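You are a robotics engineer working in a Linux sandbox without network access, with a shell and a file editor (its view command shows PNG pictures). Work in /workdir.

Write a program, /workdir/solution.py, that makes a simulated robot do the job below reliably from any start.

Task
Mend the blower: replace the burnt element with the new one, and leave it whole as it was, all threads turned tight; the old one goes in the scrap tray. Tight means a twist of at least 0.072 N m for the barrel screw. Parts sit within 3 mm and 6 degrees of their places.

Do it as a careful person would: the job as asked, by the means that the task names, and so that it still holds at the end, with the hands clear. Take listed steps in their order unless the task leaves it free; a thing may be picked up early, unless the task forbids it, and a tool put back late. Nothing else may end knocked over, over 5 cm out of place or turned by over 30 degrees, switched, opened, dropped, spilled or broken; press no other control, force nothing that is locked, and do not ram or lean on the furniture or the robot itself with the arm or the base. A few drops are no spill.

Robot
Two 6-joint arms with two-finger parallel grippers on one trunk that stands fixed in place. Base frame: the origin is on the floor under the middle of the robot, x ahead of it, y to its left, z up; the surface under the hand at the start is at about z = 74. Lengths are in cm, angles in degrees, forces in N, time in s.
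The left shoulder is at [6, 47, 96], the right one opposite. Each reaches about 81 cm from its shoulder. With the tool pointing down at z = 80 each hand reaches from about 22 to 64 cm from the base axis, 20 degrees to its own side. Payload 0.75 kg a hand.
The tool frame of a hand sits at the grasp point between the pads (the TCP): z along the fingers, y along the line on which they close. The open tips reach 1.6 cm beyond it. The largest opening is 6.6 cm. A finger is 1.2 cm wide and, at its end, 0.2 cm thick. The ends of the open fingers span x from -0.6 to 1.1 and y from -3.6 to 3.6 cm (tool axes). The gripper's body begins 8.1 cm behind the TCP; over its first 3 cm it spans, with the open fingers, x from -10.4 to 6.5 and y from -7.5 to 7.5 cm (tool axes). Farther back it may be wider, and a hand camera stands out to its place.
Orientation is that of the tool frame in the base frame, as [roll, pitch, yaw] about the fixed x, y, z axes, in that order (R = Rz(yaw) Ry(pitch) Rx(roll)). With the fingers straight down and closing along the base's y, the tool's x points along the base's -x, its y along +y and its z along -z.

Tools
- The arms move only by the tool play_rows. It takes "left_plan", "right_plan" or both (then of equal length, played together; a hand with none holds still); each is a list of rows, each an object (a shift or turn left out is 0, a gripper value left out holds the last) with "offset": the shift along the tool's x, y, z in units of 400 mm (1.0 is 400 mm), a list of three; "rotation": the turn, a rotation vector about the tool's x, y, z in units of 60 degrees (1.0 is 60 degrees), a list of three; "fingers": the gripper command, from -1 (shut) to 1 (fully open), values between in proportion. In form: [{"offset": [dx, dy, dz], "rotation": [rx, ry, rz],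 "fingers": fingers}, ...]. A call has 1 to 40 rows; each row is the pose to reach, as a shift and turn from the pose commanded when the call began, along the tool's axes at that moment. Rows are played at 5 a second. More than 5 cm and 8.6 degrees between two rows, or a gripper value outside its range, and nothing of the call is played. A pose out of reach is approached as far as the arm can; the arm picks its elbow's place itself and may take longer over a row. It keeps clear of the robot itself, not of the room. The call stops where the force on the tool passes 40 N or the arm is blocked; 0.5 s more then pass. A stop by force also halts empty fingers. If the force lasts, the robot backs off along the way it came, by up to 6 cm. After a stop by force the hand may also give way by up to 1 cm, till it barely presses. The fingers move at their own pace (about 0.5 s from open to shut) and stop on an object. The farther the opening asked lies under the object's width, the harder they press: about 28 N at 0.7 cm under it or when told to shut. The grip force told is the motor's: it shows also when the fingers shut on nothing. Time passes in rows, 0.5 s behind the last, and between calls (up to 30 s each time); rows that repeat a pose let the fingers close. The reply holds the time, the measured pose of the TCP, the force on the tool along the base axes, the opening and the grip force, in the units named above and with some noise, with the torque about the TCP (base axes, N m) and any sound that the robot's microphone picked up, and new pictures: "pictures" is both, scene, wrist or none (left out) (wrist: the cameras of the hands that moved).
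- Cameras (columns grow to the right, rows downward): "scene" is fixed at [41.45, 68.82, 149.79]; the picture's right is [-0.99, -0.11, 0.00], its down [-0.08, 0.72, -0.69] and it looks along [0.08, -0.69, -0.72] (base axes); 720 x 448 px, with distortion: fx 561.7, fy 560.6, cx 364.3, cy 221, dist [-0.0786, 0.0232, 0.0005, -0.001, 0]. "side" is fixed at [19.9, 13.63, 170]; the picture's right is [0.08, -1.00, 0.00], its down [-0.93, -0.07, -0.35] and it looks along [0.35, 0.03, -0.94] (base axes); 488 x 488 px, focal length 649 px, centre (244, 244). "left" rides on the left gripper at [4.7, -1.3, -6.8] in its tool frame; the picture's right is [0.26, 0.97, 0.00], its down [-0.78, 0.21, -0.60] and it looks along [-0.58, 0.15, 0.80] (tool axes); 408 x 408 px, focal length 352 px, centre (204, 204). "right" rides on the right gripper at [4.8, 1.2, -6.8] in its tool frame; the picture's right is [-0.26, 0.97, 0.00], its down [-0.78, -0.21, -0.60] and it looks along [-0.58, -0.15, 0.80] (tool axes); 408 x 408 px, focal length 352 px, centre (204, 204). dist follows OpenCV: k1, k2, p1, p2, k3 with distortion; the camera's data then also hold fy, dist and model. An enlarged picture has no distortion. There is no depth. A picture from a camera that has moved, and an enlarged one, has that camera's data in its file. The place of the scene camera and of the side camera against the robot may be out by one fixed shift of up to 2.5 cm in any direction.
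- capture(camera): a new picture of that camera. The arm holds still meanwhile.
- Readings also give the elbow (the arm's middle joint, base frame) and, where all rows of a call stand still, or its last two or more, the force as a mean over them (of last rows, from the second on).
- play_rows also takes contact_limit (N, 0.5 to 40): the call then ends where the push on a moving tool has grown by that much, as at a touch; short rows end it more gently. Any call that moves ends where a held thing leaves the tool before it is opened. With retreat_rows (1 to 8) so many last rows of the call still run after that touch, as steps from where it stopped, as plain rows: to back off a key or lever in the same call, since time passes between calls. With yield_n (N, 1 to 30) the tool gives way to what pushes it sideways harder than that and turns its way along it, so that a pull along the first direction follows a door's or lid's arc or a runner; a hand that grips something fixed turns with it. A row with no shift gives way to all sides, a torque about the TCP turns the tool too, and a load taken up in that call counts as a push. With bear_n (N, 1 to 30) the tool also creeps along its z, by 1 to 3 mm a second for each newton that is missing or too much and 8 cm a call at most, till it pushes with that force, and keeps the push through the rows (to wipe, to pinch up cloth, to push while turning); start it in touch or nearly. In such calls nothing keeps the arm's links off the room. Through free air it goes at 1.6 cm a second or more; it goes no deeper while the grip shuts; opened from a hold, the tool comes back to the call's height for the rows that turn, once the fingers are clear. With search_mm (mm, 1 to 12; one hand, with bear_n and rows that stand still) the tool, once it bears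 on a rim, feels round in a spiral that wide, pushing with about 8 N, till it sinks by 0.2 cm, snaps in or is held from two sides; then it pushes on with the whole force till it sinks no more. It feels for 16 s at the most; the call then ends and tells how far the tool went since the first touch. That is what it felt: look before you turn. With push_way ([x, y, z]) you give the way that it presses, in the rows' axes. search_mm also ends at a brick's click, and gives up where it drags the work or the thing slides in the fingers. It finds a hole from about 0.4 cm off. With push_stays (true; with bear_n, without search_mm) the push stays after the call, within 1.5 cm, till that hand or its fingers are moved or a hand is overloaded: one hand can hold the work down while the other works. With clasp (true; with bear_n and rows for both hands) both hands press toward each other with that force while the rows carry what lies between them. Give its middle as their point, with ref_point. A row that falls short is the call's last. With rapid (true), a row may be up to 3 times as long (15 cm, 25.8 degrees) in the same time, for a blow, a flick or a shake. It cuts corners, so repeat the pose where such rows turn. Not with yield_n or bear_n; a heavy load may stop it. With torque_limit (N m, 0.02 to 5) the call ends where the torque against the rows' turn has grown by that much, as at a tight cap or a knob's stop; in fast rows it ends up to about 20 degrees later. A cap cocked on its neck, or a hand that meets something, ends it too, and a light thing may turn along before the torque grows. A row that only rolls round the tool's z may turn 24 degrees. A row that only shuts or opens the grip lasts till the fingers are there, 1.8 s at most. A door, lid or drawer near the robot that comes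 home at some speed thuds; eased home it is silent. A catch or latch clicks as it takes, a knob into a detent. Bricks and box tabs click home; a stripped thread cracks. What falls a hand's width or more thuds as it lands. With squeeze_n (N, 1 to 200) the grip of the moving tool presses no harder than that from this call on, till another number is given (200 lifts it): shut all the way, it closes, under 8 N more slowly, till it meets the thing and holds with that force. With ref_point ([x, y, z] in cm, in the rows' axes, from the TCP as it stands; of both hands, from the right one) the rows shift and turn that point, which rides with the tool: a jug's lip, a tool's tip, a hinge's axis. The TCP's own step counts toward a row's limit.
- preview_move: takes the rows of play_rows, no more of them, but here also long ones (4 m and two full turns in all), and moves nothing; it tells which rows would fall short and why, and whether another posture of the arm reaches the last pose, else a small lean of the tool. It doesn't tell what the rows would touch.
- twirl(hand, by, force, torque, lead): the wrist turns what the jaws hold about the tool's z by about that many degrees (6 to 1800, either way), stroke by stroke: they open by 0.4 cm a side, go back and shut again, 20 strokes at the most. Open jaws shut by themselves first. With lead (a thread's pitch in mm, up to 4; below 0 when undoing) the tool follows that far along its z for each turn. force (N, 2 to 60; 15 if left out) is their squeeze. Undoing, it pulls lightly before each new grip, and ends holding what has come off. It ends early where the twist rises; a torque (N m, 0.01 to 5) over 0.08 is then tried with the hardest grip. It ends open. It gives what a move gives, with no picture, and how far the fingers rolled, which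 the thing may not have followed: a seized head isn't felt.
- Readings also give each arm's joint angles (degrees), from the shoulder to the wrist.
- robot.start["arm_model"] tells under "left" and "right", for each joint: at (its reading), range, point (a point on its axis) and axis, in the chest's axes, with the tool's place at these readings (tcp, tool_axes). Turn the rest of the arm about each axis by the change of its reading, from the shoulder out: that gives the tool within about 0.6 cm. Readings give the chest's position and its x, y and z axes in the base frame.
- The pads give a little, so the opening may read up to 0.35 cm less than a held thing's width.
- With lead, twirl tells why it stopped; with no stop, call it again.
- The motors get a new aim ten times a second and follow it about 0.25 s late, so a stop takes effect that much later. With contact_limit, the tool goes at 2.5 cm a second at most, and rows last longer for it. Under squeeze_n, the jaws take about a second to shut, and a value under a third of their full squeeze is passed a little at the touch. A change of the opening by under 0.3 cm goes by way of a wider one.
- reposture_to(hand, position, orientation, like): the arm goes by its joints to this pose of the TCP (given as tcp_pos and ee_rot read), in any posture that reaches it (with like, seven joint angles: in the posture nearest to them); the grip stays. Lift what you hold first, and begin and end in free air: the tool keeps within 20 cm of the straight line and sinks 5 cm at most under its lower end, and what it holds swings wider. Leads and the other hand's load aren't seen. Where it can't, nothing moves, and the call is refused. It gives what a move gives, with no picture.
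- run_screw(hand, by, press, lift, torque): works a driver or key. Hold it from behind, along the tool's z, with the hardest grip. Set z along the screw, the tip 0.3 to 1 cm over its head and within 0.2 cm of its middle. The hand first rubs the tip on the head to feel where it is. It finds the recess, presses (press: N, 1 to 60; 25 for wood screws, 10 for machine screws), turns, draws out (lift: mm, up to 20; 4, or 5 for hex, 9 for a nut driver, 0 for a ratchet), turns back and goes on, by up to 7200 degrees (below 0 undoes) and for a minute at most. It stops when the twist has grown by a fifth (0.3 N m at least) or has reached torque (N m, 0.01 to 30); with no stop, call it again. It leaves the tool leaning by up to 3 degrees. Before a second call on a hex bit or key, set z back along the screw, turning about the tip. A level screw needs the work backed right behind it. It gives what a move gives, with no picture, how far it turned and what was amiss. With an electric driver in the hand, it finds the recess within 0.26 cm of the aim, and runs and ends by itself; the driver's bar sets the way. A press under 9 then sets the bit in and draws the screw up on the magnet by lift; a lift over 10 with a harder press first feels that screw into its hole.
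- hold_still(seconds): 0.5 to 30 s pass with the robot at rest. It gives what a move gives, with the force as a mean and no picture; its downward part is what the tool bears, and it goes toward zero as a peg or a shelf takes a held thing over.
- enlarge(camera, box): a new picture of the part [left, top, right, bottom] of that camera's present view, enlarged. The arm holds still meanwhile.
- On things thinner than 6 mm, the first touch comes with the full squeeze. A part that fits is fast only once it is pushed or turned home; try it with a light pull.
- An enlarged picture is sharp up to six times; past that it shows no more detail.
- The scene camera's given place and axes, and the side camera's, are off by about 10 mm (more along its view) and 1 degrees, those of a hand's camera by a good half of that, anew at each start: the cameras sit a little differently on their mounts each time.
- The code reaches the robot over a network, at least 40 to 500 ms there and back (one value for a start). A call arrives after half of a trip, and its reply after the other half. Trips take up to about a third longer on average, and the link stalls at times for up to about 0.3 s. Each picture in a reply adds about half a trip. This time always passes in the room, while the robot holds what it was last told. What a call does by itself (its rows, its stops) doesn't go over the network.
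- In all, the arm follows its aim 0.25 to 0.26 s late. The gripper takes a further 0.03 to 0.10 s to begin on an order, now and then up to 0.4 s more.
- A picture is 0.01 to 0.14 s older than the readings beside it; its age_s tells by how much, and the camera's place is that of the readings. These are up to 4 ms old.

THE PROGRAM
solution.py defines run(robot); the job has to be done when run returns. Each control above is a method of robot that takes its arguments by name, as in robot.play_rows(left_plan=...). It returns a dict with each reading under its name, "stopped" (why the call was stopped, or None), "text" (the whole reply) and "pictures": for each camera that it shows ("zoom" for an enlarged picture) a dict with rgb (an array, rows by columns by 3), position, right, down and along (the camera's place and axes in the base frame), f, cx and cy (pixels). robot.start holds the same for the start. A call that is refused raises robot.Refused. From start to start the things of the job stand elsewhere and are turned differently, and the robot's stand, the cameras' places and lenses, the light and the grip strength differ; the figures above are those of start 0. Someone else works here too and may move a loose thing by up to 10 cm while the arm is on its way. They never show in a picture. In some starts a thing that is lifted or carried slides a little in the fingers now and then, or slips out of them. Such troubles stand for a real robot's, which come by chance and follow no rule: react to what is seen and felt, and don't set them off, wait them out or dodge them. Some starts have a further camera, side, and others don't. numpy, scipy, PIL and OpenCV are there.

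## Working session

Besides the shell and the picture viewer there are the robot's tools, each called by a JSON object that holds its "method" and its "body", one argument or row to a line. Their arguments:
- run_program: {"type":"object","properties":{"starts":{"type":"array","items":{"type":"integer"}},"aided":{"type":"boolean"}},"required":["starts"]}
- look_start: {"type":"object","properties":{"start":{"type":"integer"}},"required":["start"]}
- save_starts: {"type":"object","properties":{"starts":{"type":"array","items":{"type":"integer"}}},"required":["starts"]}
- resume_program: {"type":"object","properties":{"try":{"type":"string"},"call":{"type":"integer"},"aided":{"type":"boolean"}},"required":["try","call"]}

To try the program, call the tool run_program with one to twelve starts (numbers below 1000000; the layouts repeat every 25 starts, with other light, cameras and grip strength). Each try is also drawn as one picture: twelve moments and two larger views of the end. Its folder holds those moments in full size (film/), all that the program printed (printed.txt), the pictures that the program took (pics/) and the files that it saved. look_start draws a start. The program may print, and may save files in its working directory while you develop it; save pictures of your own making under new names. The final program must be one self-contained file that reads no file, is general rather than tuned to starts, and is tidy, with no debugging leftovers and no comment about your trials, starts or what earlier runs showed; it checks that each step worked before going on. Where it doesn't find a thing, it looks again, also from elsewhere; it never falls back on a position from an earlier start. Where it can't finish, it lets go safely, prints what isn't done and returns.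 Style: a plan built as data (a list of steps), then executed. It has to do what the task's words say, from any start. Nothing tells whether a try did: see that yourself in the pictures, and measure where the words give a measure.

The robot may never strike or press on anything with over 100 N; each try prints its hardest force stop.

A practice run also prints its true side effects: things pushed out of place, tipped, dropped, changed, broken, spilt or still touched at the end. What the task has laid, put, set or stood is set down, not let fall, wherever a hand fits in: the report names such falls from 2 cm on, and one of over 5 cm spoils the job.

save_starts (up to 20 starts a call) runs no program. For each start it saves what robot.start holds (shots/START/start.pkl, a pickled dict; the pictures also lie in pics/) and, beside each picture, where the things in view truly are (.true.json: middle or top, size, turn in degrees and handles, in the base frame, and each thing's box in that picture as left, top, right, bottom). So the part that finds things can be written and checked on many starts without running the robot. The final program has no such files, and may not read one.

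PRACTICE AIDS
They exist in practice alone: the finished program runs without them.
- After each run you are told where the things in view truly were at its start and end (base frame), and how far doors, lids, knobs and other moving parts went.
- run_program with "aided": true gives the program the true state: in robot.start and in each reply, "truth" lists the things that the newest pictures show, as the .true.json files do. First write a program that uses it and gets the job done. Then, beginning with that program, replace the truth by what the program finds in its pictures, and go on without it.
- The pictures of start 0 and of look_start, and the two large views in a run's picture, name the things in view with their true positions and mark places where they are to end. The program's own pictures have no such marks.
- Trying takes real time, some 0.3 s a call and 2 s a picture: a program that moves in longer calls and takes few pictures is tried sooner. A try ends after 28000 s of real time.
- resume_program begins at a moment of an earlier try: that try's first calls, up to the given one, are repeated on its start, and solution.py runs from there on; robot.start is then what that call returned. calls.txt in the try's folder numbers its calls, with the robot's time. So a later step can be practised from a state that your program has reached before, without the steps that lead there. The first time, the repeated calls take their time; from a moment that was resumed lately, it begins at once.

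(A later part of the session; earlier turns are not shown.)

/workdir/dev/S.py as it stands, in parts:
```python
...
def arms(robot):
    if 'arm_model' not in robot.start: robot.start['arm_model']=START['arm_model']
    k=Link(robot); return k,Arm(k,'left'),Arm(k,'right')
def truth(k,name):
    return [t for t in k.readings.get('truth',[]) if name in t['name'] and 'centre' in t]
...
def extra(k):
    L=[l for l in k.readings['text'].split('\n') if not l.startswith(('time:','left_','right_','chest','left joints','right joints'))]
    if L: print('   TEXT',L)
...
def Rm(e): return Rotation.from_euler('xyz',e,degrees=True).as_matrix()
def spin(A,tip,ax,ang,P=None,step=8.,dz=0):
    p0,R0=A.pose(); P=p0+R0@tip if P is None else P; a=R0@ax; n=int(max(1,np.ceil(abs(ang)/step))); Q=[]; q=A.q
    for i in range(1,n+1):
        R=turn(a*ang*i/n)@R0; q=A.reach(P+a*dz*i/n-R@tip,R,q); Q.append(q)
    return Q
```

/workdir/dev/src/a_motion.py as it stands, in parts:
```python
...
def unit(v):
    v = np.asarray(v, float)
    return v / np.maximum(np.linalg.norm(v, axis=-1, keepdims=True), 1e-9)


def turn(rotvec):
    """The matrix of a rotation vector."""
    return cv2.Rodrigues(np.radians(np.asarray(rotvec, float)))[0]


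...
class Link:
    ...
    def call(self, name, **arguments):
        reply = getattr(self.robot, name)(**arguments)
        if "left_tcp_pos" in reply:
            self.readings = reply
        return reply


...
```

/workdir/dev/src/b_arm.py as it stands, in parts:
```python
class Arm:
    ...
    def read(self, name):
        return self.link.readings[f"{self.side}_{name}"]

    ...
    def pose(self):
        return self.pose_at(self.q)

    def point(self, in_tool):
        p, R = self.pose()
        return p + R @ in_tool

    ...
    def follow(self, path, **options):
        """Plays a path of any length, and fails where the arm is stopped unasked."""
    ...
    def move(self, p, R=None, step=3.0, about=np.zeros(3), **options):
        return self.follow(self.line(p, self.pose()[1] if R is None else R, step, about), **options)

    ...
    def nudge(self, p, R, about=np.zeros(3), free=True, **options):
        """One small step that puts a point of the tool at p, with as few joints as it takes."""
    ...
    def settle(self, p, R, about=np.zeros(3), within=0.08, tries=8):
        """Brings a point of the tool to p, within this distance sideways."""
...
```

View /workdir/pics/a.png

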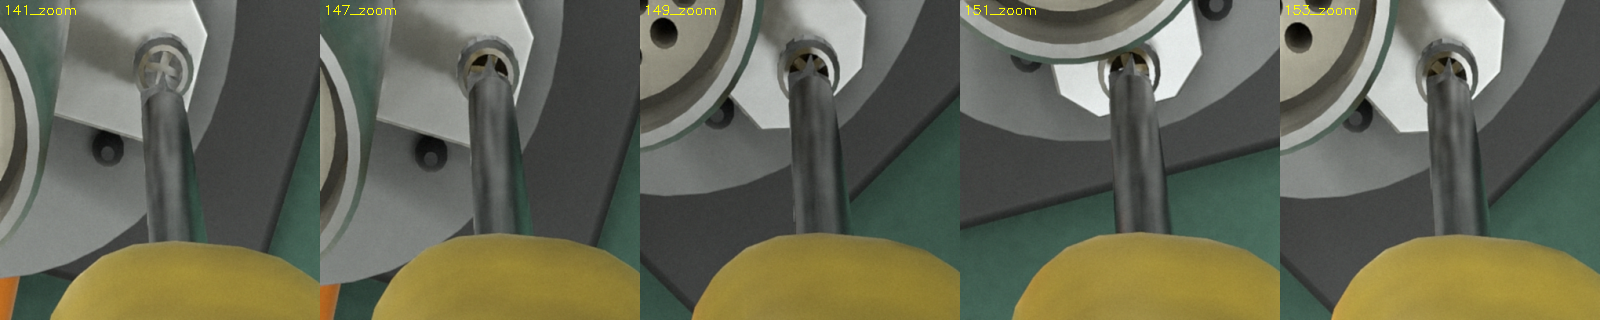

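```bash
cd /workdir; ls; ls dev dev/src; cat dev/src/a_motion.py
```

```text
dev
pics
runs
shots
solution.py
start0
dev:
S.py
__pycache__
exp_fingers.py
fit1.py
fric.py
kin0.py
lib0.py
m1.py
mont.py
play.py
q1.py
rect.py
sfm.py
src

dev/src:
a_motion.py
b_arm.py
"""Mends the hand blower: strips it, swaps the burnt element and builds it up again.

Lengths are in cm and angles in degrees. Poses are (position, rotation matrix) in the base frame.
"""
import cv2
import numpy as np
from scipy.optimize import least_squares
from scipy.spatial.transform import Rotation

X, Y, Z = np.eye(3)


class Trouble(Exception):
    """A step did not work."""


# ---------------------------------------------------------------- geometry

def vec(*values):
    return np.array(values, float)


def norm(v):
    return float(np.linalg.norm(v))


def unit(v):
    v = np.asarray(v, float)
    return v / np.maximum(np.linalg.norm(v, axis=-1, keepdims=True), 1e-9)


def turn(rotvec):
    """The matrix of a rotation vector."""
    return cv2.Rodrigues(np.radians(np.asarray(rotvec, float)))[0]


def rotvec(R):
    return Rotation.from_matrix(R).as_rotvec(degrees=True)


def orthonormal(R):
    u, _, v = np.linalg.svd(np.asarray(R, float))
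    return u @ v


def frame(z, x):
    """Axes with this z, and an x as near to the given one as can be."""
    z = unit(z)
    x = unit(x - z * np.dot(x, z))
    return np.array([x, np.cross(z, x), z]).T


def swing(a, b):
    """The smallest rotation that takes direction a to direction b."""
    a, b = unit(a), unit(b)
    axis = np.cross(a, b)
    return turn(unit(axis) * np.degrees(np.arctan2(norm(axis), a @ b)))


def angle_between(a, b):
    return float(np.degrees(np.arccos(np.clip(unit(a) @ unit(b), -1, 1))))


def heading(angle):
    return vec(np.cos(np.radians(angle)), np.sin(np.radians(angle)), 0)


def bearing(v):
    return float(np.degrees(np.arctan2(v[1], v[0])))


def wrap(angle, period=360):
    return (angle + period / 2) % period - period / 2


def downward(camera_side):
    """Fingers straight down, with the hand camera toward this bearing."""
    return frame(-Z, heading(camera_side))


# ---------------------------------------------------------------- arms

# What is learnt of an arm: its joints' zero offsets, their flex under weight,
# the place of the camera on the hand, and a local shift and turn of the hand.
OFFSETS, FLEX, MOUNT, LOCAL = (slice(k, k + 6) for k in (0, 6, 12, 18))
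ARM_ERRORS = 24


class Link:
    """Passes calls on to the robot and keeps the newest readings."""

    def __init__(self, robot):
        self.robot = robot
        self.readings = robot.start

    def call(self, name, **arguments):
        reply = getattr(self.robot, name)(**arguments)
        if "left_tcp_pos" in reply:
            self.readings = reply
        return reply


class Chain:
    """Kinematics of the six joints of an arm."""

    JOINTS = [0, 1, 3, 4, 5, 6]

    def __init__(self, start, side):
        model = start["arm_model"][side]
        chest = np.array(start["chest position"], float).round(0)
        self.home = np.array(model["at"])[self.JOINTS]
        self.limits = np.array(model["range"])[self.JOINTS]
        self.points = np.array(model["point"])[self.JOINTS] + chest
        self.axes = unit(np.array(model["axis"])[self.JOINTS])
        self.tcp = np.array(model["tcp"]) + chest
        self.tool_axes = orthonormal(np.array(model["tool_axes"]).T)
        self.shoulder, elbow, wrist = self.points[[1, 2, 4]]
        self.wrist = self.tool_axes.T @ (wrist - self.tcp)
        self.lengths = norm(elbow - self.shoulder), norm(wrist - elbow)
        self.zeros = np.zeros(6)
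        self.zeros[:3] = self.home[:3] - vec(self.axes[0, 2] * bearing(wrist - self.shoulder),
                                             0, angle_between(elbow - self.shoulder, wrist - elbow))
        self.zeros[1] -= np.degrees(np.arctan2((elbow - self.shoulder) @ heading(bearing(wrist - self.shoulder)),
                                               (elbow - self.shoulder)[2]))

    def links(self, q):
        """The tool's pose, and a point on and the direction of each joint's axis."""
        R, t, points, axes = np.eye(3), np.zeros(3), [], []
        for point, axis, angle in zip(self.points, self.axes, q - self.home):
            points.append(R @ point + t)
            axes.append(R @ axis)
            step = turn(axis * angle)
            t = t + R @ (point - step @ point)
            R = R @ step
        return R @ self.tcp + t, R @ self.tool_axes, np.array(points), np.array(axes)

    def forward(self, q):
        return self.links(q)[:2]

    def jacobian(self, q):
        p, _, points, axes = self.links(q)
        return np.vstack([np.radians(np.cross(axes, p - points).T), axes.T])

    def solve(self, p, R, near=None):
        """Joint angles for a pose, elbow up; None if it is out of reach.

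        Of the two wrist postures it takes the one nearer to the given angles, else the unflipped.
        """
        wrist = p + R @ self.wrist - self.shoulder
        reach = norm(wrist)
        upper, fore = self.lengths
        if not 20 < reach < upper + fore - 0.02:
            return None
        bend = np.degrees(np.arccos((reach ** 2 - upper ** 2 - fore ** 2) / (2 * upper * fore)))
        lift = np.degrees(np.arctan2(wrist[2], np.hypot(*wrist[:2]))
                          + np.arcsin(fore * np.sin(np.radians(bend)) / reach))
        q = vec(self.axes[0, 2] * bearing(wrist), 90 - lift, bend, 0, 0, 0) + self.zeros
        _, plain, _, axes = self.links(q)
        basis = frame(axes[3], np.cross(axes[4], axes[3]))
        M = basis.T @ R @ plain.T @ basis
        first, pitch = np.degrees([np.arctan2(M[1, 2], M[0, 2]), np.arccos(np.clip(M[2, 2], -1, 1))])
        last = np.degrees(np.arctan2(M[2, 1], -M[2, 0])) * np.sign(axes[5] @ axes[3])
        postures = [vec(first, pitch, last), vec(wrap(first + 180), -pitch, wrap(last + 180))]
        if near is None:
            q[3:] = min(postures, key=lambda w: abs(w[0]))
        else:
            postures = [near[3:] + wrap(w - near[3:]) for w in postures]
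            q[3:] = min(postures, key=lambda w: norm(w - near[3:]))
        return self.polish(p, R, q)

    def polish(self, p, R, q, damping=1e-5):
        for _ in range(2):
            at, axes = self.forward(q)
            J = self.jacobian(q)
            q = q + np.linalg.solve(J.T @ J + damping * np.eye(6),
                                    J.T @ np.r_[p - at, rotvec(R @ axes.T)])
        return q

    def allows(self, q, margin=3):
        return q is not None and bool(np.all(q > self.limits[:, 0] + margin)
                                      and np.all(q < self.limits[:, 1] - margin))

    def gravity(self, q):
        """The weight that each joint bears, as a lever arm of the hand's weight."""
        p, R, points, axes = self.links(q)
        masses = [(1, 1.2, (points[1] + points[2]) / 2), (2, 1.0, (points[2] + points[4]) / 2),
                  (5, 1.0, p + R @ vec(-1.5, 0, -12))]
        return np.array([sum(mass * axes[j] @ np.cross(at - points[j], -Z)
                             for last, mass, at in masses if j <= last) for j in range(6)])
```

```bash
cd /workdir; cat dev/src/b_arm.py; cat dev/S.py; cat solution.py
```

```text
class Arm:
    """One arm, moved in true poses: its readings are corrected by what its camera has seen.

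    The joints trail their command by the sag under gravity and by a band of friction.
    The arm tracks that lead and adds it to what it commands.
    """

    SAG = vec(0, -0.013, -0.0104, -0.01, -0.012, 0)
    FRICTION = vec(0.15, 0.27, 0.3, 0.18, 0.24, 0.18)
    FRICTION_UNDER_LOAD = vec(0, 0.0056, 0.0035, 0, 0.005, 0)
    OPENING = 6.6

    def __init__(self, link, side):
        self.link, self.side = link, side
        self.chain = Chain(link.robot.start, side)
        self.play_state = np.zeros(6)
        self.errors = np.zeros(ARM_ERRORS)

    def read(self, name):
        return self.link.readings[f"{self.side}_{name}"]

    @property
    def gap(self):
        return self.read("finger_gap")

    @property
    def q(self):
        """The joint angles as read, refined with the pose as read."""
        coarse = np.array(self.read("joint angles"))[Chain.JOINTS]
        p, R = self.chain.forward(coarse)
        axes = Rotation.from_euler("xyz", self.read("ee_rot"), degrees=True).as_matrix()
        weight = vec(5, 5, 5, 1, 1, 1)
        J = self.chain.jacobian(coarse) * weight[:, None]
        miss = np.r_[self.read("tcp_pos") - p, rotvec(axes @ R.T)] * weight
        return coarse + np.linalg.solve(J.T @ J + np.eye(6), J.T @ miss)

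    def pose_at(self, q, errors=None):
        errors = self.errors if errors is None else errors
        p, R = self.chain.forward(q + errors[OFFSETS] + errors[FLEX] * self.chain.gravity(q))
        return p + errors[LOCAL][:3], turn(errors[LOCAL][3:]) @ R

    def pose(self):
        return self.pose_at(self.q)

    def point(self, in_tool):
        p, R = self.pose()
        return p + R @ in_tool

    def joints_for(self, p, R, near=None):
        """The readings at which the tool truly has this pose; None if it cannot."""
        errors = self.errors
        q = self.chain.solve(p - errors[LOCAL][:3], turn(-errors[LOCAL][3:]) @ R, near)
        if q is None:
            return None
        q = q - errors[OFFSETS] - errors[FLEX] * self.chain.gravity(q)
        return q if self.chain.allows(q) and q[2] > 17 else None

    def reach(self, p, R, near=None):
        q = self.joints_for(p, R, near)
        if q is None:
            raise Trouble(f"the {self.side} arm cannot reach {np.round(p, 1)}")
        return q

    def lead(self, q):
        """The middle and the half width of the band in which the command may lie at rest."""
        weight = self.chain.gravity(q)
        return self.SAG * weight, self.FRICTION + self.FRICTION_UNDER_LOAD * np.abs(weight)

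    def command(self, q, play_state):
        sag, band = self.lead(q)
        return q + sag + band * play_state

    def play(self, path, free=True, boost=1.0, hold=0, fingers=None, **options):
        """Plays one call along these joint angles. Not free: the tool may lean on something."""
        start = self.q
        origin, axes = last = self.chain.forward(self.command(start, self.play_state))
        state, anchor, rows = self.play_state.copy(), start, []
        for q in path:
            moves = np.abs(q - anchor) > 0.03
            way = np.sign(q - anchor)
            state = np.where(moves & (state * way < 1), state + boost * (way - state), state)
            anchor = np.where(moves, q, anchor)
            p, R = self.chain.forward(self.command(q, state))
            spin = rotvec(last[1].T @ R)
            parts = int(np.ceil(max(norm(p - last[0]) / 4.8, norm(spin) / 8.3, 1e-6)))
            for share in np.arange(1, parts + 1) / parts:
                rows.append({"offset": (axes.T @ (last[0] + (p - last[0]) * share - origin) / 40).tolist(),
                             "rotation": (rotvec(axes.T @ last[1] @ turn(spin * share)) / 60).tolist()})
            last = p, R
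        rows += [dict(rows[-1]) for _ in range(hold)]
        if fingers is not None:
            for row in rows:
                row["fingers"] = 2 * fingers / self.OPENING - 1
        reply = self.link.call("play_rows", **{f"{self.side}_plan": rows}, **options)
        end = self.q
        sag, band = self.lead(end)
        if reply["stopped"]:
            self.play_state = np.clip(-sag / band, -1.2, 1.2)
            return reply
        self.play_state = state + (path[-1] - end) / band
        if free:
            driven = (np.abs(end - start) > 0.15) & (np.abs(state) > 0.5) | (np.ptp(path, axis=0) > 1)
            self.play_state = np.where(driven, 0.7 * np.sign(state) + 0.3 * self.play_state, self.play_state)
            self.play_state = np.clip(self.play_state, -1.5, 1.5)
        return reply

    def follow(self, path, **options):
        """Plays a path of any length, and fails where the arm is stopped unasked."""
        calls = int(np.ceil(len(path) / 22))
        for part in np.array_split(np.array(path), calls):
            reply = self.play(list(part), **options)
            if reply["stopped"]:
                if "contact_limit" not in options and "torque_limit" not in options:
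                    raise Trouble(f"the {self.side} arm was stopped: {reply['stopped']}")
                break
        return reply

    def line(self, p, R, step=3.0, about=np.zeros(3)):
        """A joint path on which a point of the tool goes straight to p."""
        q = self.q
        p0, R0 = self.pose_at(q)
        p0 = p0 + R0 @ about
        spin = rotvec(R @ R0.T)
        count = int(np.ceil(max(norm(p - p0) / step, norm(spin) / 6.5, 1e-6)))
        path = []
        for share in np.arange(1, count + 1) / count:
            axes = turn(spin * share) @ R0
            q = self.reach(p0 + (p - p0) * share - axes @ about, axes, q)
            path.append(q)
        return path

    def move(self, p, R=None, step=3.0, about=np.zeros(3), **options):
        return self.follow(self.line(p, self.pose()[1] if R is None else R, step, about), **options)

    def sweep(self, target, **options):
        """Goes to these joint angles, all joints together."""
        q = self.q
        probes = [self.chain.forward(q + (target - q) * share) for share in np.linspace(0, 1, 13)]
        pace = max(max(norm(a[0] - b[0]) / 3.4, norm(rotvec(a[1].T @ b[1])) / 6.5)
                   for a, b in zip(probes, probes[1:]))
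        count = int(np.ceil(12 * pace + 1e-6))
        return self.follow([q + (target - q) * k / count for k in range(1, count + 1)], **options)

    def nudge(self, p, R, about=np.zeros(3), free=True, **options):
        """One small step that puts a point of the tool at p, with as few joints as it takes."""
        q = self.q
        at, axes = self.pose_at(q)
        lever = axes @ about
        J = self.chain.jacobian(q)
        J[:3] += np.radians(np.cross(J[3:].T, lever).T)
        weight = vec(1, 1, 0.5, 0.06, 0.06, 0.06)
        miss = np.r_[p - at - lever, rotvec(R @ axes.T)] * weight
        J = J * weight[:, None]
        used = np.ones(6, bool)
        while True:
            step = np.zeros(6)
            step[used] = np.linalg.solve(J[:, used].T @ J[:, used] + 4e-4 * np.eye(used.sum()), J[:, used].T @ miss)
            slight = np.where(used, np.abs(step) * np.maximum(np.linalg.norm(J, axis=0), 0.2), np.inf)
            if slight.min() > 0.045 or used.sum() == 1:
                break
            used[slight.argmin()] = False
        return self.play([q + step], free=free, boost=0.8, **options)

    def settle(self, p, R, about=np.zeros(3), within=0.08, tries=8):
        """Brings a point of the tool to p, within this distance sideways."""
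        for _ in range(tries):
            at, axes = self.pose()
            miss = p - at - axes @ about
            if norm(miss[:2]) < within and abs(miss[2]) < 0.12 + within and norm(rotvec(R @ axes.T)) < 1.2:
                break
            self.nudge(p, R, about)

    def go(self, p, R, about=np.zeros(3), within=0.15, step=3.0):
        self.move(p, R, step, about)
        self.settle(p, R, about, within)

    def set_fingers(self, opening, rows=2, **options):
        row = {"fingers": 2 * opening / self.OPENING - 1}
        return self.link.call("play_rows", **{f"{self.side}_plan": [row] * rows}, **options)
import glob,pickle,sys,time
for _f in sorted(glob.glob('/workdir/dev/src/[a-y]_*.py')): exec(compile(open(_f).read(),_f,'exec'))
np.set_printoptions(precision=2,suppress=True,linewidth=200)
START=pickle.load(open('/workdir/shots/0/start.pkl','rb'))
def slim(r): return {k:v for k,v in r.items() if k not in('pictures','text')}
def arms(robot):
    if 'arm_model' not in robot.start: robot.start['arm_model']=START['arm_model']
    k=Link(robot); return k,Arm(k,'left'),Arm(k,'right')
def truth(k,name):
    return [t for t in k.readings.get('truth',[]) if name in t['name'] and 'centre' in t]
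def brief(k,name): print('     ',[(t['name'][:9],t['centre'],t['yaw'],t['tilt']) for t in truth(k,name)])
def extra(k):
    L=[l for l in k.readings['text'].split('\n') if not l.startswith(('time:','left_','right_','chest','left joints','right joints'))]
    if L: print('   TEXT',L)
def show(A,tag=''):
    print(tag,'t',A.link.readings['time'],A.read('tcp_pos'),A.read('ee_rot'),'F',A.read('wrist_force'),'M',A.read('moment'),'gap',A.gap,A.link.readings['stopped'] or '')
def Rm(e): return Rotation.from_euler('xyz',e,degrees=True).as_matrix()
def spin(A,tip,ax,ang,P=None,step=8.,dz=0):
    p0,R0=A.pose(); P=p0+R0@tip if P is None else P; a=R0@ax; n=int(max(1,np.ceil(abs(ang)/step))); Q=[]; q=A.q
    for i in range(1,n+1):
        R=turn(a*ang*i/n)@R0; q=A.reach(P+a*dz*i/n-R@tip,R,q); Q.append(q)
    return Q
import sys,os; sys.path.insert(0,'/workdir/dev')
from S import *
def run(robot):
    k,L,R=arms(robot)
    p,G=L.pose()
    tip=vec(1.55,-.88,16.3); ax=unit(vec(.043,-.05,1))
    S=vec(46.08,27.67,101.81)+Rm([176.3,.6,-179.5])@tip-[-.56,.235,.17]+[-.13,.09,0]
    zoom=lambda:k.call('enlarge',camera='left',box=[160,0,240,80])
    L.move(S+[0,0,1.5],G,about=tip); L.move(S+[0,0,.4],G,about=tip)
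    L.settle(S+[0,0,.4],G,tip,.06); zoom(); print(L.point(tip)-S)
    for dz in (.2,0,-.2,-.4):
        L.nudge(S+[0,0,dz],G,tip,free=dz>0,pictures='wrist'); show(L); print(L.point(tip)-S,truth(k,'driver')[0]['foot_top_z'])
    zoom()
    for n in range(3):
        L.follow(spin(L,tip,ax,30,S-[0,0,.4]) if n==2 else spin(L,tip,ax,-30,S-[0,0,.4]),free=False,pictures='wrist'); show(L); brief(k,'barrel screw'); print(L.point(tip)-S,truth(k,'driver')[0]['foot_top_z']); extra(k); zoom()
```

View /workdir/start0/pics/000_scene.png

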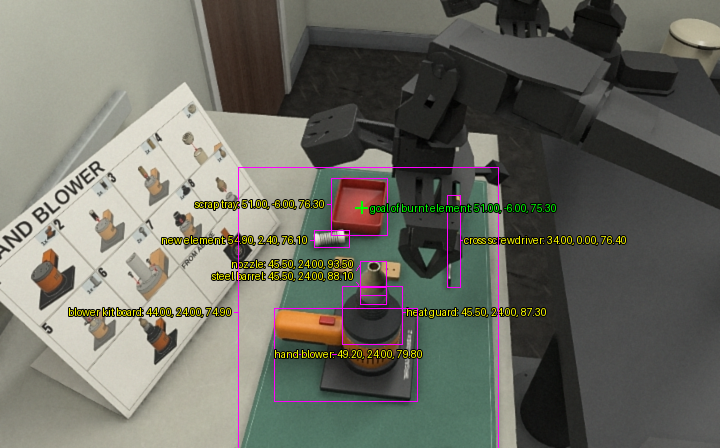

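```bash
cd /workdir; ls runs | tail -15; cat runs/030_start0/printed.txt; tail -25 runs/030_start0/calls.txt; cat shots/0/pics/*side*.true.json 2>/dev/null | head -c 5000; ls shots/0 shots/0/pics
```

```text
024_start5
024_start7
025_start4
026_start1
026_start13
026_start2
027_start4
027_start5
027_start7
028_start0
028_start1
028_start13
029_start0
029_start13
030_start0
[-0.03  0.01  0.4 ]
 t 142.2 [46.51, 27.57, 101.9] [176.8, 1.0, 179.9] F [9.1, -4.7, 0.7] M [-0.03, -0.15, -0.01] gap 3.22 
[ 0.12 -0.08  0.25] [85.4, 106.0]
 t 143.0 [46.43, 27.6, 101.74] [176.7, 0.9, 179.9] F [11.1, -5.2, 2.6] M [0.13, 0.28, 0.0] gap 3.22 
[-0.01 -0.02  0.09] [85.3, 105.8]
 t 143.9 [46.41, 27.61, 101.42] [176.6, 0.9, 179.9] F [7.6, -3.4, 8.2] M [0.05, 0.31, 0.0] gap 3.22 
[-0.01  0.01 -0.23] [84.9, 105.5]
 t 144.7 [46.44, 27.62, 101.42] [176.7, 1.0, -180.0] F [6.4, -1.7, 10.7] M [0.23, 0.36, -0.07] gap 3.22 
[ 0.04 -0.   -0.23] [84.9, 105.5]
 t 146.2 [46.29, 28.11, 101.46] [176.1, 1.5, -149.6] F [-10.1, 5.2, -2.4] M [-0.13, -0.25, 0.01] gap 3.22 
      [('barrel sc', [45.5, 27.1, 84.4], -90.0, 0), ('barrel sc', [45.5, 20.9, 84.4], -90.0, 0)]
[ 0.09  0.06 -0.2 ] [84.9, 105.5]
 t 147.7 [45.93, 28.52, 101.47] [175.8, 2.1, -119.5] F [-9.9, 4.9, 0.3] M [0.04, -0.14, -0.03] gap 3.22 
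      [('barrel sc', [45.5, 27.1, 84.4], -90.0, 0), ('barrel sc', [45.5, 20.9, 84.4], -90.0, 0)]
[ 0.06  0.16 -0.2 ] [85.0, 105.5]
 t 149.2 [46.18, 28.19, 101.43] [176.4, 1.5, -149.4] F [12.1, -6.2, 3.7] M [0.04, 0.34, 0.0] gap 3.22 
      [('barrel sc', [45.5, 27.1, 84.4], -90.0, 0), ('barrel sc', [45.5, 20.9, 84.4], -90.0, 0)]
[ 0.02  0.06 -0.23] [84.9, 105.5]
98 133.0 s enlarge
99 133.1 s capture
100 134.0 s play_rows
101 134.8 s play_rows
102 135.6 s play_rows
103 136.4 s play_rows
104 137.3 s play_rows
105 137.4 s enlarge
106 138.2 s play_rows
107 139.0 s play_rows
108 139.8 s play_rows
109 140.5 s play_rows
110 141.3 s play_rows
111 141.4 s enlarge
112 142.2 s play_rows
113 143.0 s play_rows
114 143.9 s play_rows
115 144.7 s play_rows
116 144.8 s enlarge
117 146.2 s play_rows
118 146.3 s enlarge
119 147.7 s play_rows
120 147.8 s enlarge
121 149.2 s play_rows
122 149.3 s enlarge
{"time_s": 0.0, "things": [{"name": "steel barrel", "centre": [45.5, 24.0, 88.1], "size": [7.3, 3.3, 7.5], "yaw": -90.0, "tilt": 0, "foot_top_z": [84.4, 91.9], "box": [163, 259, 189, 275]}, {"name": "heat guard", "centre": [45.5, 24.0, 87.3], "size": [8.2, 8.2, 5.8], "yaw": -90.0, "tilt": 0, "foot_top_z": [84.4, 90.2], "box": [149, 245, 210, 305]}, {"name": "new element", "centre": [54.9, 2.4, 76.1], "size": [2.3, 2.3, 6.1], "yaw": -71.0, "tilt": 90, "foot_top_z": [74.5, 77.6], "box": [321, 224, 345, 265]}, {"name": "nozzle", "centre": [45.5, 24.0, 93.5], "size": [3.3, 3.3, 4.4], "yaw": -90.0, "tilt": 0, "foot_top_z": [91.3, 95.7], "box": [160, 242, 188, 271]}, {"name": "scrap tray", "top": [51.0, -6.0, 75.3], "size": [11.0, 8.0], "yaw": -90.0}, {"name": "cross screwdriver", "centre": [34.0, 0.0, 76.4], "size": [20.4, 3.4, 3.1], "yaw": 90.0, "tilt": 0, "foot_top_z": [74.9, 78.0], "handles":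 [[34.0, -5.6, 76.4]], "box": [273, 376, 417, 396]}, {"name": "hand blower", "centre": [49.2, 24.0, 79.8], "size": [14.0, 20.5, 9.9], "yaw": -90.0, "tilt": 0, "foot_top_z": [74.9, 84.8], "box": [133, 191, 237, 341]}, {"name": "blower kit board", "centre": [44.0, 24.0, 74.9], "size": [84.0, 34.0, 1.9], "yaw": -90.0, "tilt": 0, "foot_top_z": [74.0, 75.9], "box": [0, 196, 472, 449]}, {"name": "scrap tray", "centre": [51.0, -6.0, 76.3], "size": [12.0, 9.0, 2.8], "yaw": -90.0, "tilt": 0, "foot_top_z": [74.9, 77.7], "box": [347, 240, 432, 307]}]}shots/0:
pics
start.pkl

shots/0/pics:
000_left.json
000_left.png
000_left.true.json
000_right.json
000_right.png
000_right.true.json
000_scene.json
000_scene.png
000_scene.true.json
000_side.json
000_side.png
000_side.true.json
```

```bash
cd /workdir; cat > solution.py <<'EOF'
import sys,os; sys.path.insert(0,'/workdir/dev')
from S import *
def run(robot):
    k,L,R=arms(robot)
    p,G=L.pose()
    tip=vec(1.55,-.88,16.3); ax=unit(vec(.043,-.05,1))
    S=vec(46.08,27.67,101.81)+Rm([176.3,.6,-179.5])@tip-[-.56,.235,.17]+[-.13,.09,0]
    zoom=lambda:k.call('enlarge',camera='left',box=[160,0,240,80])
    def st(tag):
        t=truth(k,'barrel screw'); d=truth(k,'driver')
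        print(tag,L.point(tip)-S,'F',L.read('wrist_force'),'M',L.read('moment'),'yaw',L.read('ee_rot')[2],[(a['yaw'],a['foot_top_z']) for a in t],d[0]['foot_top_z'][0],k.readings['stopped'] or ''); extra(k)
    L.play_state[:]=0
    for dz in (-.7,-1.0):
        L.nudge(S+[0,0,dz],G,tip,free=False,pictures='wrist'); st('press')
    for n in range(4):
        L.follow(spin(L,tip,ax,-30,S-[0,0,.9]),free=False,pictures='wrist'); st('turn'); zoom()
EOF
```

```text
(no output)
```

{"method": "resume_program", "body": {
  "try": "runs/030_start0",
  "call": 115,
  "aided": true
}}

```text
start 0: the program ran to its end; ended at 153 s after 10 calls; force stops 0; side effects: bl driver is still touched; picture: runs/031_start0/film.png
truly, at the start (base frame, cm): steel barrel middle [45.5, 24.0, 88.1], turned -90.0 degrees; heat guard middle [45.5, 24.0, 87.3], turned -90.0 degrees; new element middle [54.9, 2.4, 76.1], turned -71.0 degrees; nozzle middle [45.5, 24.0, 93.5], turned -90.0 degrees; scrap tray top [51.0, -6.0, 75.3], turned -90.0 degrees; cross screwdriver middle [34.0, 0.0, 76.4], turned 90.0 degrees; hand blower middle [49.2, 24.0, 79.8], turned -90.0 degrees; blower kit board middle [44.0, 24.0, 74.9], turned -90.0 degrees; scrap tray middle [51.0, -6.0, 76.3], turned -90.0 degrees
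truly, at the end (base frame, cm): ceramic diffuser middle [45.5, 24.0, 90.4], turned -90.0 degrees; steel barrel middle [45.5, 24.0, 88.1], turned -90.0 degrees; heat guard middle [44.3, 56.2, 77.8], turned -91.0 degrees; new element middle [54.9, 2.4, 76.1], turned -71.0 degrees; barrel screw middle [45.5, 27.1, 84.4], turned 37.0 degrees; barrel screw middle [45.5, 20.9, 84.4], turned -90.0 degrees; nozzle middle [52.9, 45.4, 77.1], turned -90.0 degrees; burnt element middle [45.5, 24.0, 86.6], turned -90.0 degrees; scrap tray top [51.0, -6.0, 75.3], turned -90.0 degrees; cross screwdriver middle [44.7, 27.7, 95.1], turned 42.0 degrees; hand blower middle [49.2, 24.0, 79.8], turned -90.0 degrees; blower kit board middle [44.0, 24.0, 74.9], turned -90.0 degrees; scrap tray middle [51.0, -6.0, 76.3], turned -90.0 degrees; blower leaflet middle [80.6, 15.7, 87.3], turned -108.0 degrees
press [ 0.45 -0.09 -0.25] F [6.1, -2.1, 19.8] M [0.2, 0.35, -0.04] yaw -179.8 [(-90.0, [83.6, 85.2]), (-90.0, [83.6, 85.2])] 84.9 
press [ 0.55 -0.11 -0.26] F [7.5, -2.1, 27.0] M [0.08, 0.28, -0.06] yaw -179.9 [(-90.0, [83.6, 85.2]), (-90.0, [83.6, 85.2])] 84.9 
turn [ 0.57  0.15 -0.39] F [-2.3, 2.7, 13.3] M [0.1, -0.03, -0.02] yaw -149.1 [(-54.0, [83.6, 85.2]), (-90.0, [83.6, 85.2])] 84.8 
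turn [ 0.35  0.03 -0.38] F [-6.7, 3.7, 11.6] M [0.02, -0.19, -0.03] yaw -118.8 [(-24.0, [83.6, 85.2]), (-90.0, [83.6, 85.2])] 84.8 
turn [ 0.21 -0.19 -0.4 ] F [7.1, -3.5, 10.5] M [-0.06, -0.47, 0.01] yaw -88.2 [(6.0, [83.6, 85.2]), (-90.0, [83.6, 85.2])] 84.8 
turn [ 0.25 -0.09 -0.44] F [8.0, -3.4, 10.9] M [0.17, -0.15, 0.0] yaw -57.5 [(37.0, [83.6, 85.2]), (-90.0, [83.6, 85.2])] 84.9
```

```bash
cd /workdir; tail -3 runs/031_start0/calls.txt; cat > solution.py <<'EOF'
import sys,os; sys.path.insert(0,'/workdir/dev')
from S import *
def run(robot):
    k,L,R=arms(robot)
    p,G=L.pose()
    tip=vec(1.55,-.88,16.3); ax=unit(vec(.043,-.05,1))
    S=vec(46.08,27.67,101.81)+Rm([176.3,.6,-179.5])@tip-[-.56,.235,.17]+[-.13,.09,0]
    def st(tag):
        t=truth(k,'barrel screw'); d=truth(k,'driver')
        print(tag,L.point(tip)-S,'F',L.read('wrist_force')[2],'M',L.read('moment')[2],'q7 %.1f'%L.q[5],[(a['yaw']) for a in t][:1],d[0]['foot_top_z'][0],d[0]['yaw'],k.readings['stopped'] or ''); extra(k)
    L.play_state[:]=0
    L.nudge(S+[0,0,-.9],G,tip,free=False,pictures='wrist'); st('press')
    for a in (30,30,30,20,10,10,10,10,10,10,10,10,10,10):
        L.follow(spin(L,tip,ax,a,S-[0,0,.9]),free=False,pictures='wrist',hold=2); st('turn')
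EOF
```

```text
123 151.2 s enlarge
124 152.6 s play_rows
125 152.8 s enlarge
```

{"method": "resume_program", "body": {
  "try": "runs/031_start0",
  "call": 124,
  "aided": true
}}

```text
start 0: the program ran to its end; ended at 175 s after 15 calls; force stops 0; side effects: bl driver is still touched; picture: runs/032_start0/film.png
truly, at the start (base frame, cm): steel barrel middle [45.5, 24.0, 88.1], turned -90.0 degrees; heat guard middle [45.5, 24.0, 87.3], turned -90.0 degrees; new element middle [54.9, 2.4, 76.1], turned -71.0 degrees; nozzle middle [45.5, 24.0, 93.5], turned -90.0 degrees; scrap tray top [51.0, -6.0, 75.3], turned -90.0 degrees; cross screwdriver middle [34.0, 0.0, 76.4], turned 90.0 degrees; hand blower middle [49.2, 24.0, 79.8], turned -90.0 degrees; blower kit board middle [44.0, 24.0, 74.9], turned -90.0 degrees; scrap tray middle [51.0, -6.0, 76.3], turned -90.0 degrees
truly, at the end (base frame, cm): ceramic diffuser middle [45.5, 24.0, 90.4], turned -90.0 degrees; steel barrel middle [45.5, 24.0, 88.1], turned -90.0 degrees; new element middle [54.9, 2.4, 76.1], turned -71.0 degrees; barrel screw middle [45.5, 27.1, 84.4], turned -163.0 degrees; barrel screw middle [45.5, 20.9, 84.4], turned -90.0 degrees; scrap tray top [51.0, -6.0, 75.3], turned -90.0 degrees; cross screwdriver middle [44.1, 28.5, 95.0], turned -57.0 degrees; hand blower middle [49.2, 24.0, 79.8], turned -90.0 degrees; blower kit board middle [44.0, 24.0, 74.9], turned -90.0 degrees; scrap tray middle [51.0, -6.0, 76.3], turned -90.0 degrees; blower leaflet middle [80.6, 15.7, 87.3], turned -108.0 degrees
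press [ 0.26 -0.07 -0.43] F 16.4 M -0.02 q7 147.6 [37.0] 84.9 26.0 
turn [ 0.15 -0.18 -0.43] F 13.8 M 0.05 q7 118.7 [7.0] 84.8 16.0 
turn [ 0.19 -0.19 -0.46] F 14.1 M 0.0 q7 89.0 [-23.0] 84.7 3.0 
turn [-0.04 -0.27 -0.51] F 11.9 M 0.02 q7 60.3 [-52.0] 84.7 -5.0 
turn [-0.22 -0.27 -0.56] F 10.2 M 0.04 q7 40.3 [-72.0] 84.7 -10.0 
turn [-0.18 -0.26 -0.57] F 11.5 M 0.04 q7 30.1 [-80.0] 84.7 -15.0 
turn [-0.26 -0.24 -0.6 ] F 10.8 M 0.09 q7 19.8 [-86.0] 84.7 -20.0 
turn [-0.17 -0.3  -0.6 ] F 11.9 M 0.11 q7 9.6 [-96.0] 84.8 -25.0 
turn [-0.18 -0.33 -0.61] F 11.5 M 0.2 q7 -0.3 [-106.0] 84.8 -29.0 
turn [-0.23 -0.34 -0.63] F 11.3 M 0.21 q7 -10.5 [-115.0] 84.7 -33.0 
turn [-0.21 -0.46 -0.64] F 9.3 M 0.21 q7 -21.7 [-126.0] 84.7 -37.0 
turn [-0.33 -0.41 -0.66] F 10.7 M 0.25 q7 -32.4 [-135.0] 84.7 -42.0 
turn [-0.31 -0.39 -0.66] F 10.2 M 0.37 q7 -43.2 [-145.0] 84.6 -46.0 
turn [-0.28 -0.32 -0.7 ] F 10.1 M 0.41 q7 -53.9 [-154.0] 84.6 -51.0 
turn [-0.29 -0.04 -0.75] F 7.4 M 0.53 q7 -65.0 [-163.0] 84.6 -57.0
```

```bash
cd /workdir; tail -1 runs/032_start0/calls.txt; cat > solution.py <<'EOF'
import sys,os; sys.path.insert(0,'/workdir/dev')
from S import *
def run(robot):
    k,L,R=arms(robot)
    p,G=L.pose()
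    tip=vec(1.55,-.88,16.3); ax=unit(vec(.043,-.05,1))
    S=vec(46.08,27.67,101.81)+Rm([176.3,.6,-179.5])@tip-[-.56,.235,.17]+[-.13,.09,0]
    def st(tag):
        t=truth(k,'barrel screw'); d=truth(k,'driver')
        print(tag,L.point(tip)-S,'F',L.read('wrist_force')[2],'M',L.read('moment')[2],'q7 %.1f'%L.q[5],[(a['yaw']) for a in t][:1],d[0]['foot_top_z'][0],k.readings['stopped'] or ''); extra(k)
    L.play_state[:]=0
    for a in (10,10,10,10,10,10,10,10,10):
        L.follow(spin(L,tip,ax,a,S-[0,0,1.2]),free=False,pictures='wrist',hold=2); st('turn')
    k.call('enlarge',camera='right',box=[0,0,408,408]); k.call('capture',camera='scene')
EOF
```

```text
139 174.5 s play_rows
```

{"method": "resume_program", "body": {
  "try": "runs/032_start0",
  "call": 139,
  "aided": true
}}

```text
start 0: the program crashed; ended at 182 s after 5 calls; force stops 0; side effects: none; picture: runs/033_start0/film.png
truly, at the start (base frame, cm): steel barrel middle [45.5, 24.0, 88.1], turned -90.0 degrees; heat guard middle [45.5, 24.0, 87.3], turned -90.0 degrees; new element middle [54.9, 2.4, 76.1], turned -71.0 degrees; nozzle middle [45.5, 24.0, 93.5], turned -90.0 degrees; scrap tray top [51.0, -6.0, 75.3], turned -90.0 degrees; cross screwdriver middle [34.0, 0.0, 76.4], turned 90.0 degrees; hand blower middle [49.2, 24.0, 79.8], turned -90.0 degrees; blower kit board middle [44.0, 24.0, 74.9], turned -90.0 degrees; scrap tray middle [51.0, -6.0, 76.3], turned -90.0 degrees
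truly, at the end (base frame, cm): ceramic diffuser middle [45.5, 24.0, 90.4], turned -90.0 degrees; steel barrel middle [45.5, 24.0, 88.1], turned -90.0 degrees; new element middle [54.9, 2.4, 76.1], turned -71.0 degrees; barrel screw middle [45.5, 27.1, 84.4], turned -174.0 degrees; barrel screw middle [45.5, 20.9, 84.4], turned -90.0 degrees; scrap tray top [51.0, -6.0, 75.3], turned -90.0 degrees; cross screwdriver middle [45.4, 30.3, 94.7], turned -88.0 degrees; hand blower middle [49.3, 24.0, 79.8], turned -90.0 degrees; blower kit board middle [44.0, 24.0, 74.9], turned -90.0 degrees; scrap tray middle [51.0, -6.0, 76.3], turned -90.0 degrees; blower leaflet middle [80.6, 15.7, 87.3], turned -108.0 degrees
turn [-0.26  0.05 -0.78] F 9.4 M 0.71 q7 -75.0 [-170.0] 84.6 
turn [-0.17  0.18 -0.79] F 17.6 M 0.69 q7 -85.6 [-173.0] 84.5 
turn [ 0.14  0.72 -0.95] F 19.5 M 0.46 q7 -97.7 [-174.0] 84.6 
turn [-0.09  0.83 -1.03] F 23.2 M 0.0 q7 -109.9 [-174.0] 84.6 
Traceback (most recent call last):
  File "solution.py", line 13, in run
    L.follow(spin(L,tip,ax,a,S-[0,0,1.2]),free=False,pictures='wrist',hold=2); st('turn')
    ~~~~~~~~^^^^^^^^^^^^^^^^^^^^^^^^^^^^^^^^^^^^^^^^^^^^^^^^^^^^^^^^^^^^^^^^^
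  File "/workdir/dev/src/b_arm.py", line 116, in follow
    raise Trouble(f"the {self.side} arm was stopped: {reply['stopped']}")
S.Trouble: the left arm was stopped: stopped in row 4 (left hand): the held thing left the tool; the commanded pose is now the measured one
```

```bash
cd /workdir; cat > solution.py <<'EOF'
import sys,os; sys.path.insert(0,'/workdir/dev')
from S import *
def run(robot):
    k,L,R=arms(robot)
    p,G=L.pose()
    tip=vec(1.55,-.88,16.3); ax=unit(vec(.043,-.05,1))
    S=vec(46.08,27.67,101.81)+Rm([176.3,.6,-179.5])@tip-[-.56,.235,.17]+[-.13,.09,0]
    def st(tag):
        t=truth(k,'barrel screw'); d=truth(k,'driver')
        print(tag,L.point(tip)-S,'F',L.read('wrist_force')[2],'M',L.read('moment')[2],'q7 %.0f'%L.q[5],[(a['yaw'],a['centre'],a['tilt']) for a in t][:1],d[0]['foot_top_z'][0] if d else None,k.readings['stopped'] or ''); extra(k)
    L.play_state[:]=0
    rise=0
    for n in range(8):
        L.move(S+[0,0,rise+.6],G,about=tip,step=.4)
        L.follow(spin(L,tip,ax,270,S+[0,0,rise+.6]))
        G0=turn((G@ax)*270)@G
        L.settle(S+[0,0,rise+.4],G0,tip,.06)
        for dz in (.1,-.2,-.5,-.9):
            L.nudge(S+[0,0,rise+dz],G0,tip,free=dz>0)
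        L.follow(spin(L,tip,ax,-270,S+[0,0,rise-.9]),free=False,pictures='wrist'); st('turn')
        t=truth(k,'barrel screw')
        if t: rise=t[0]['centre'][2]-84.4
EOF
```

```text
(no output)
```

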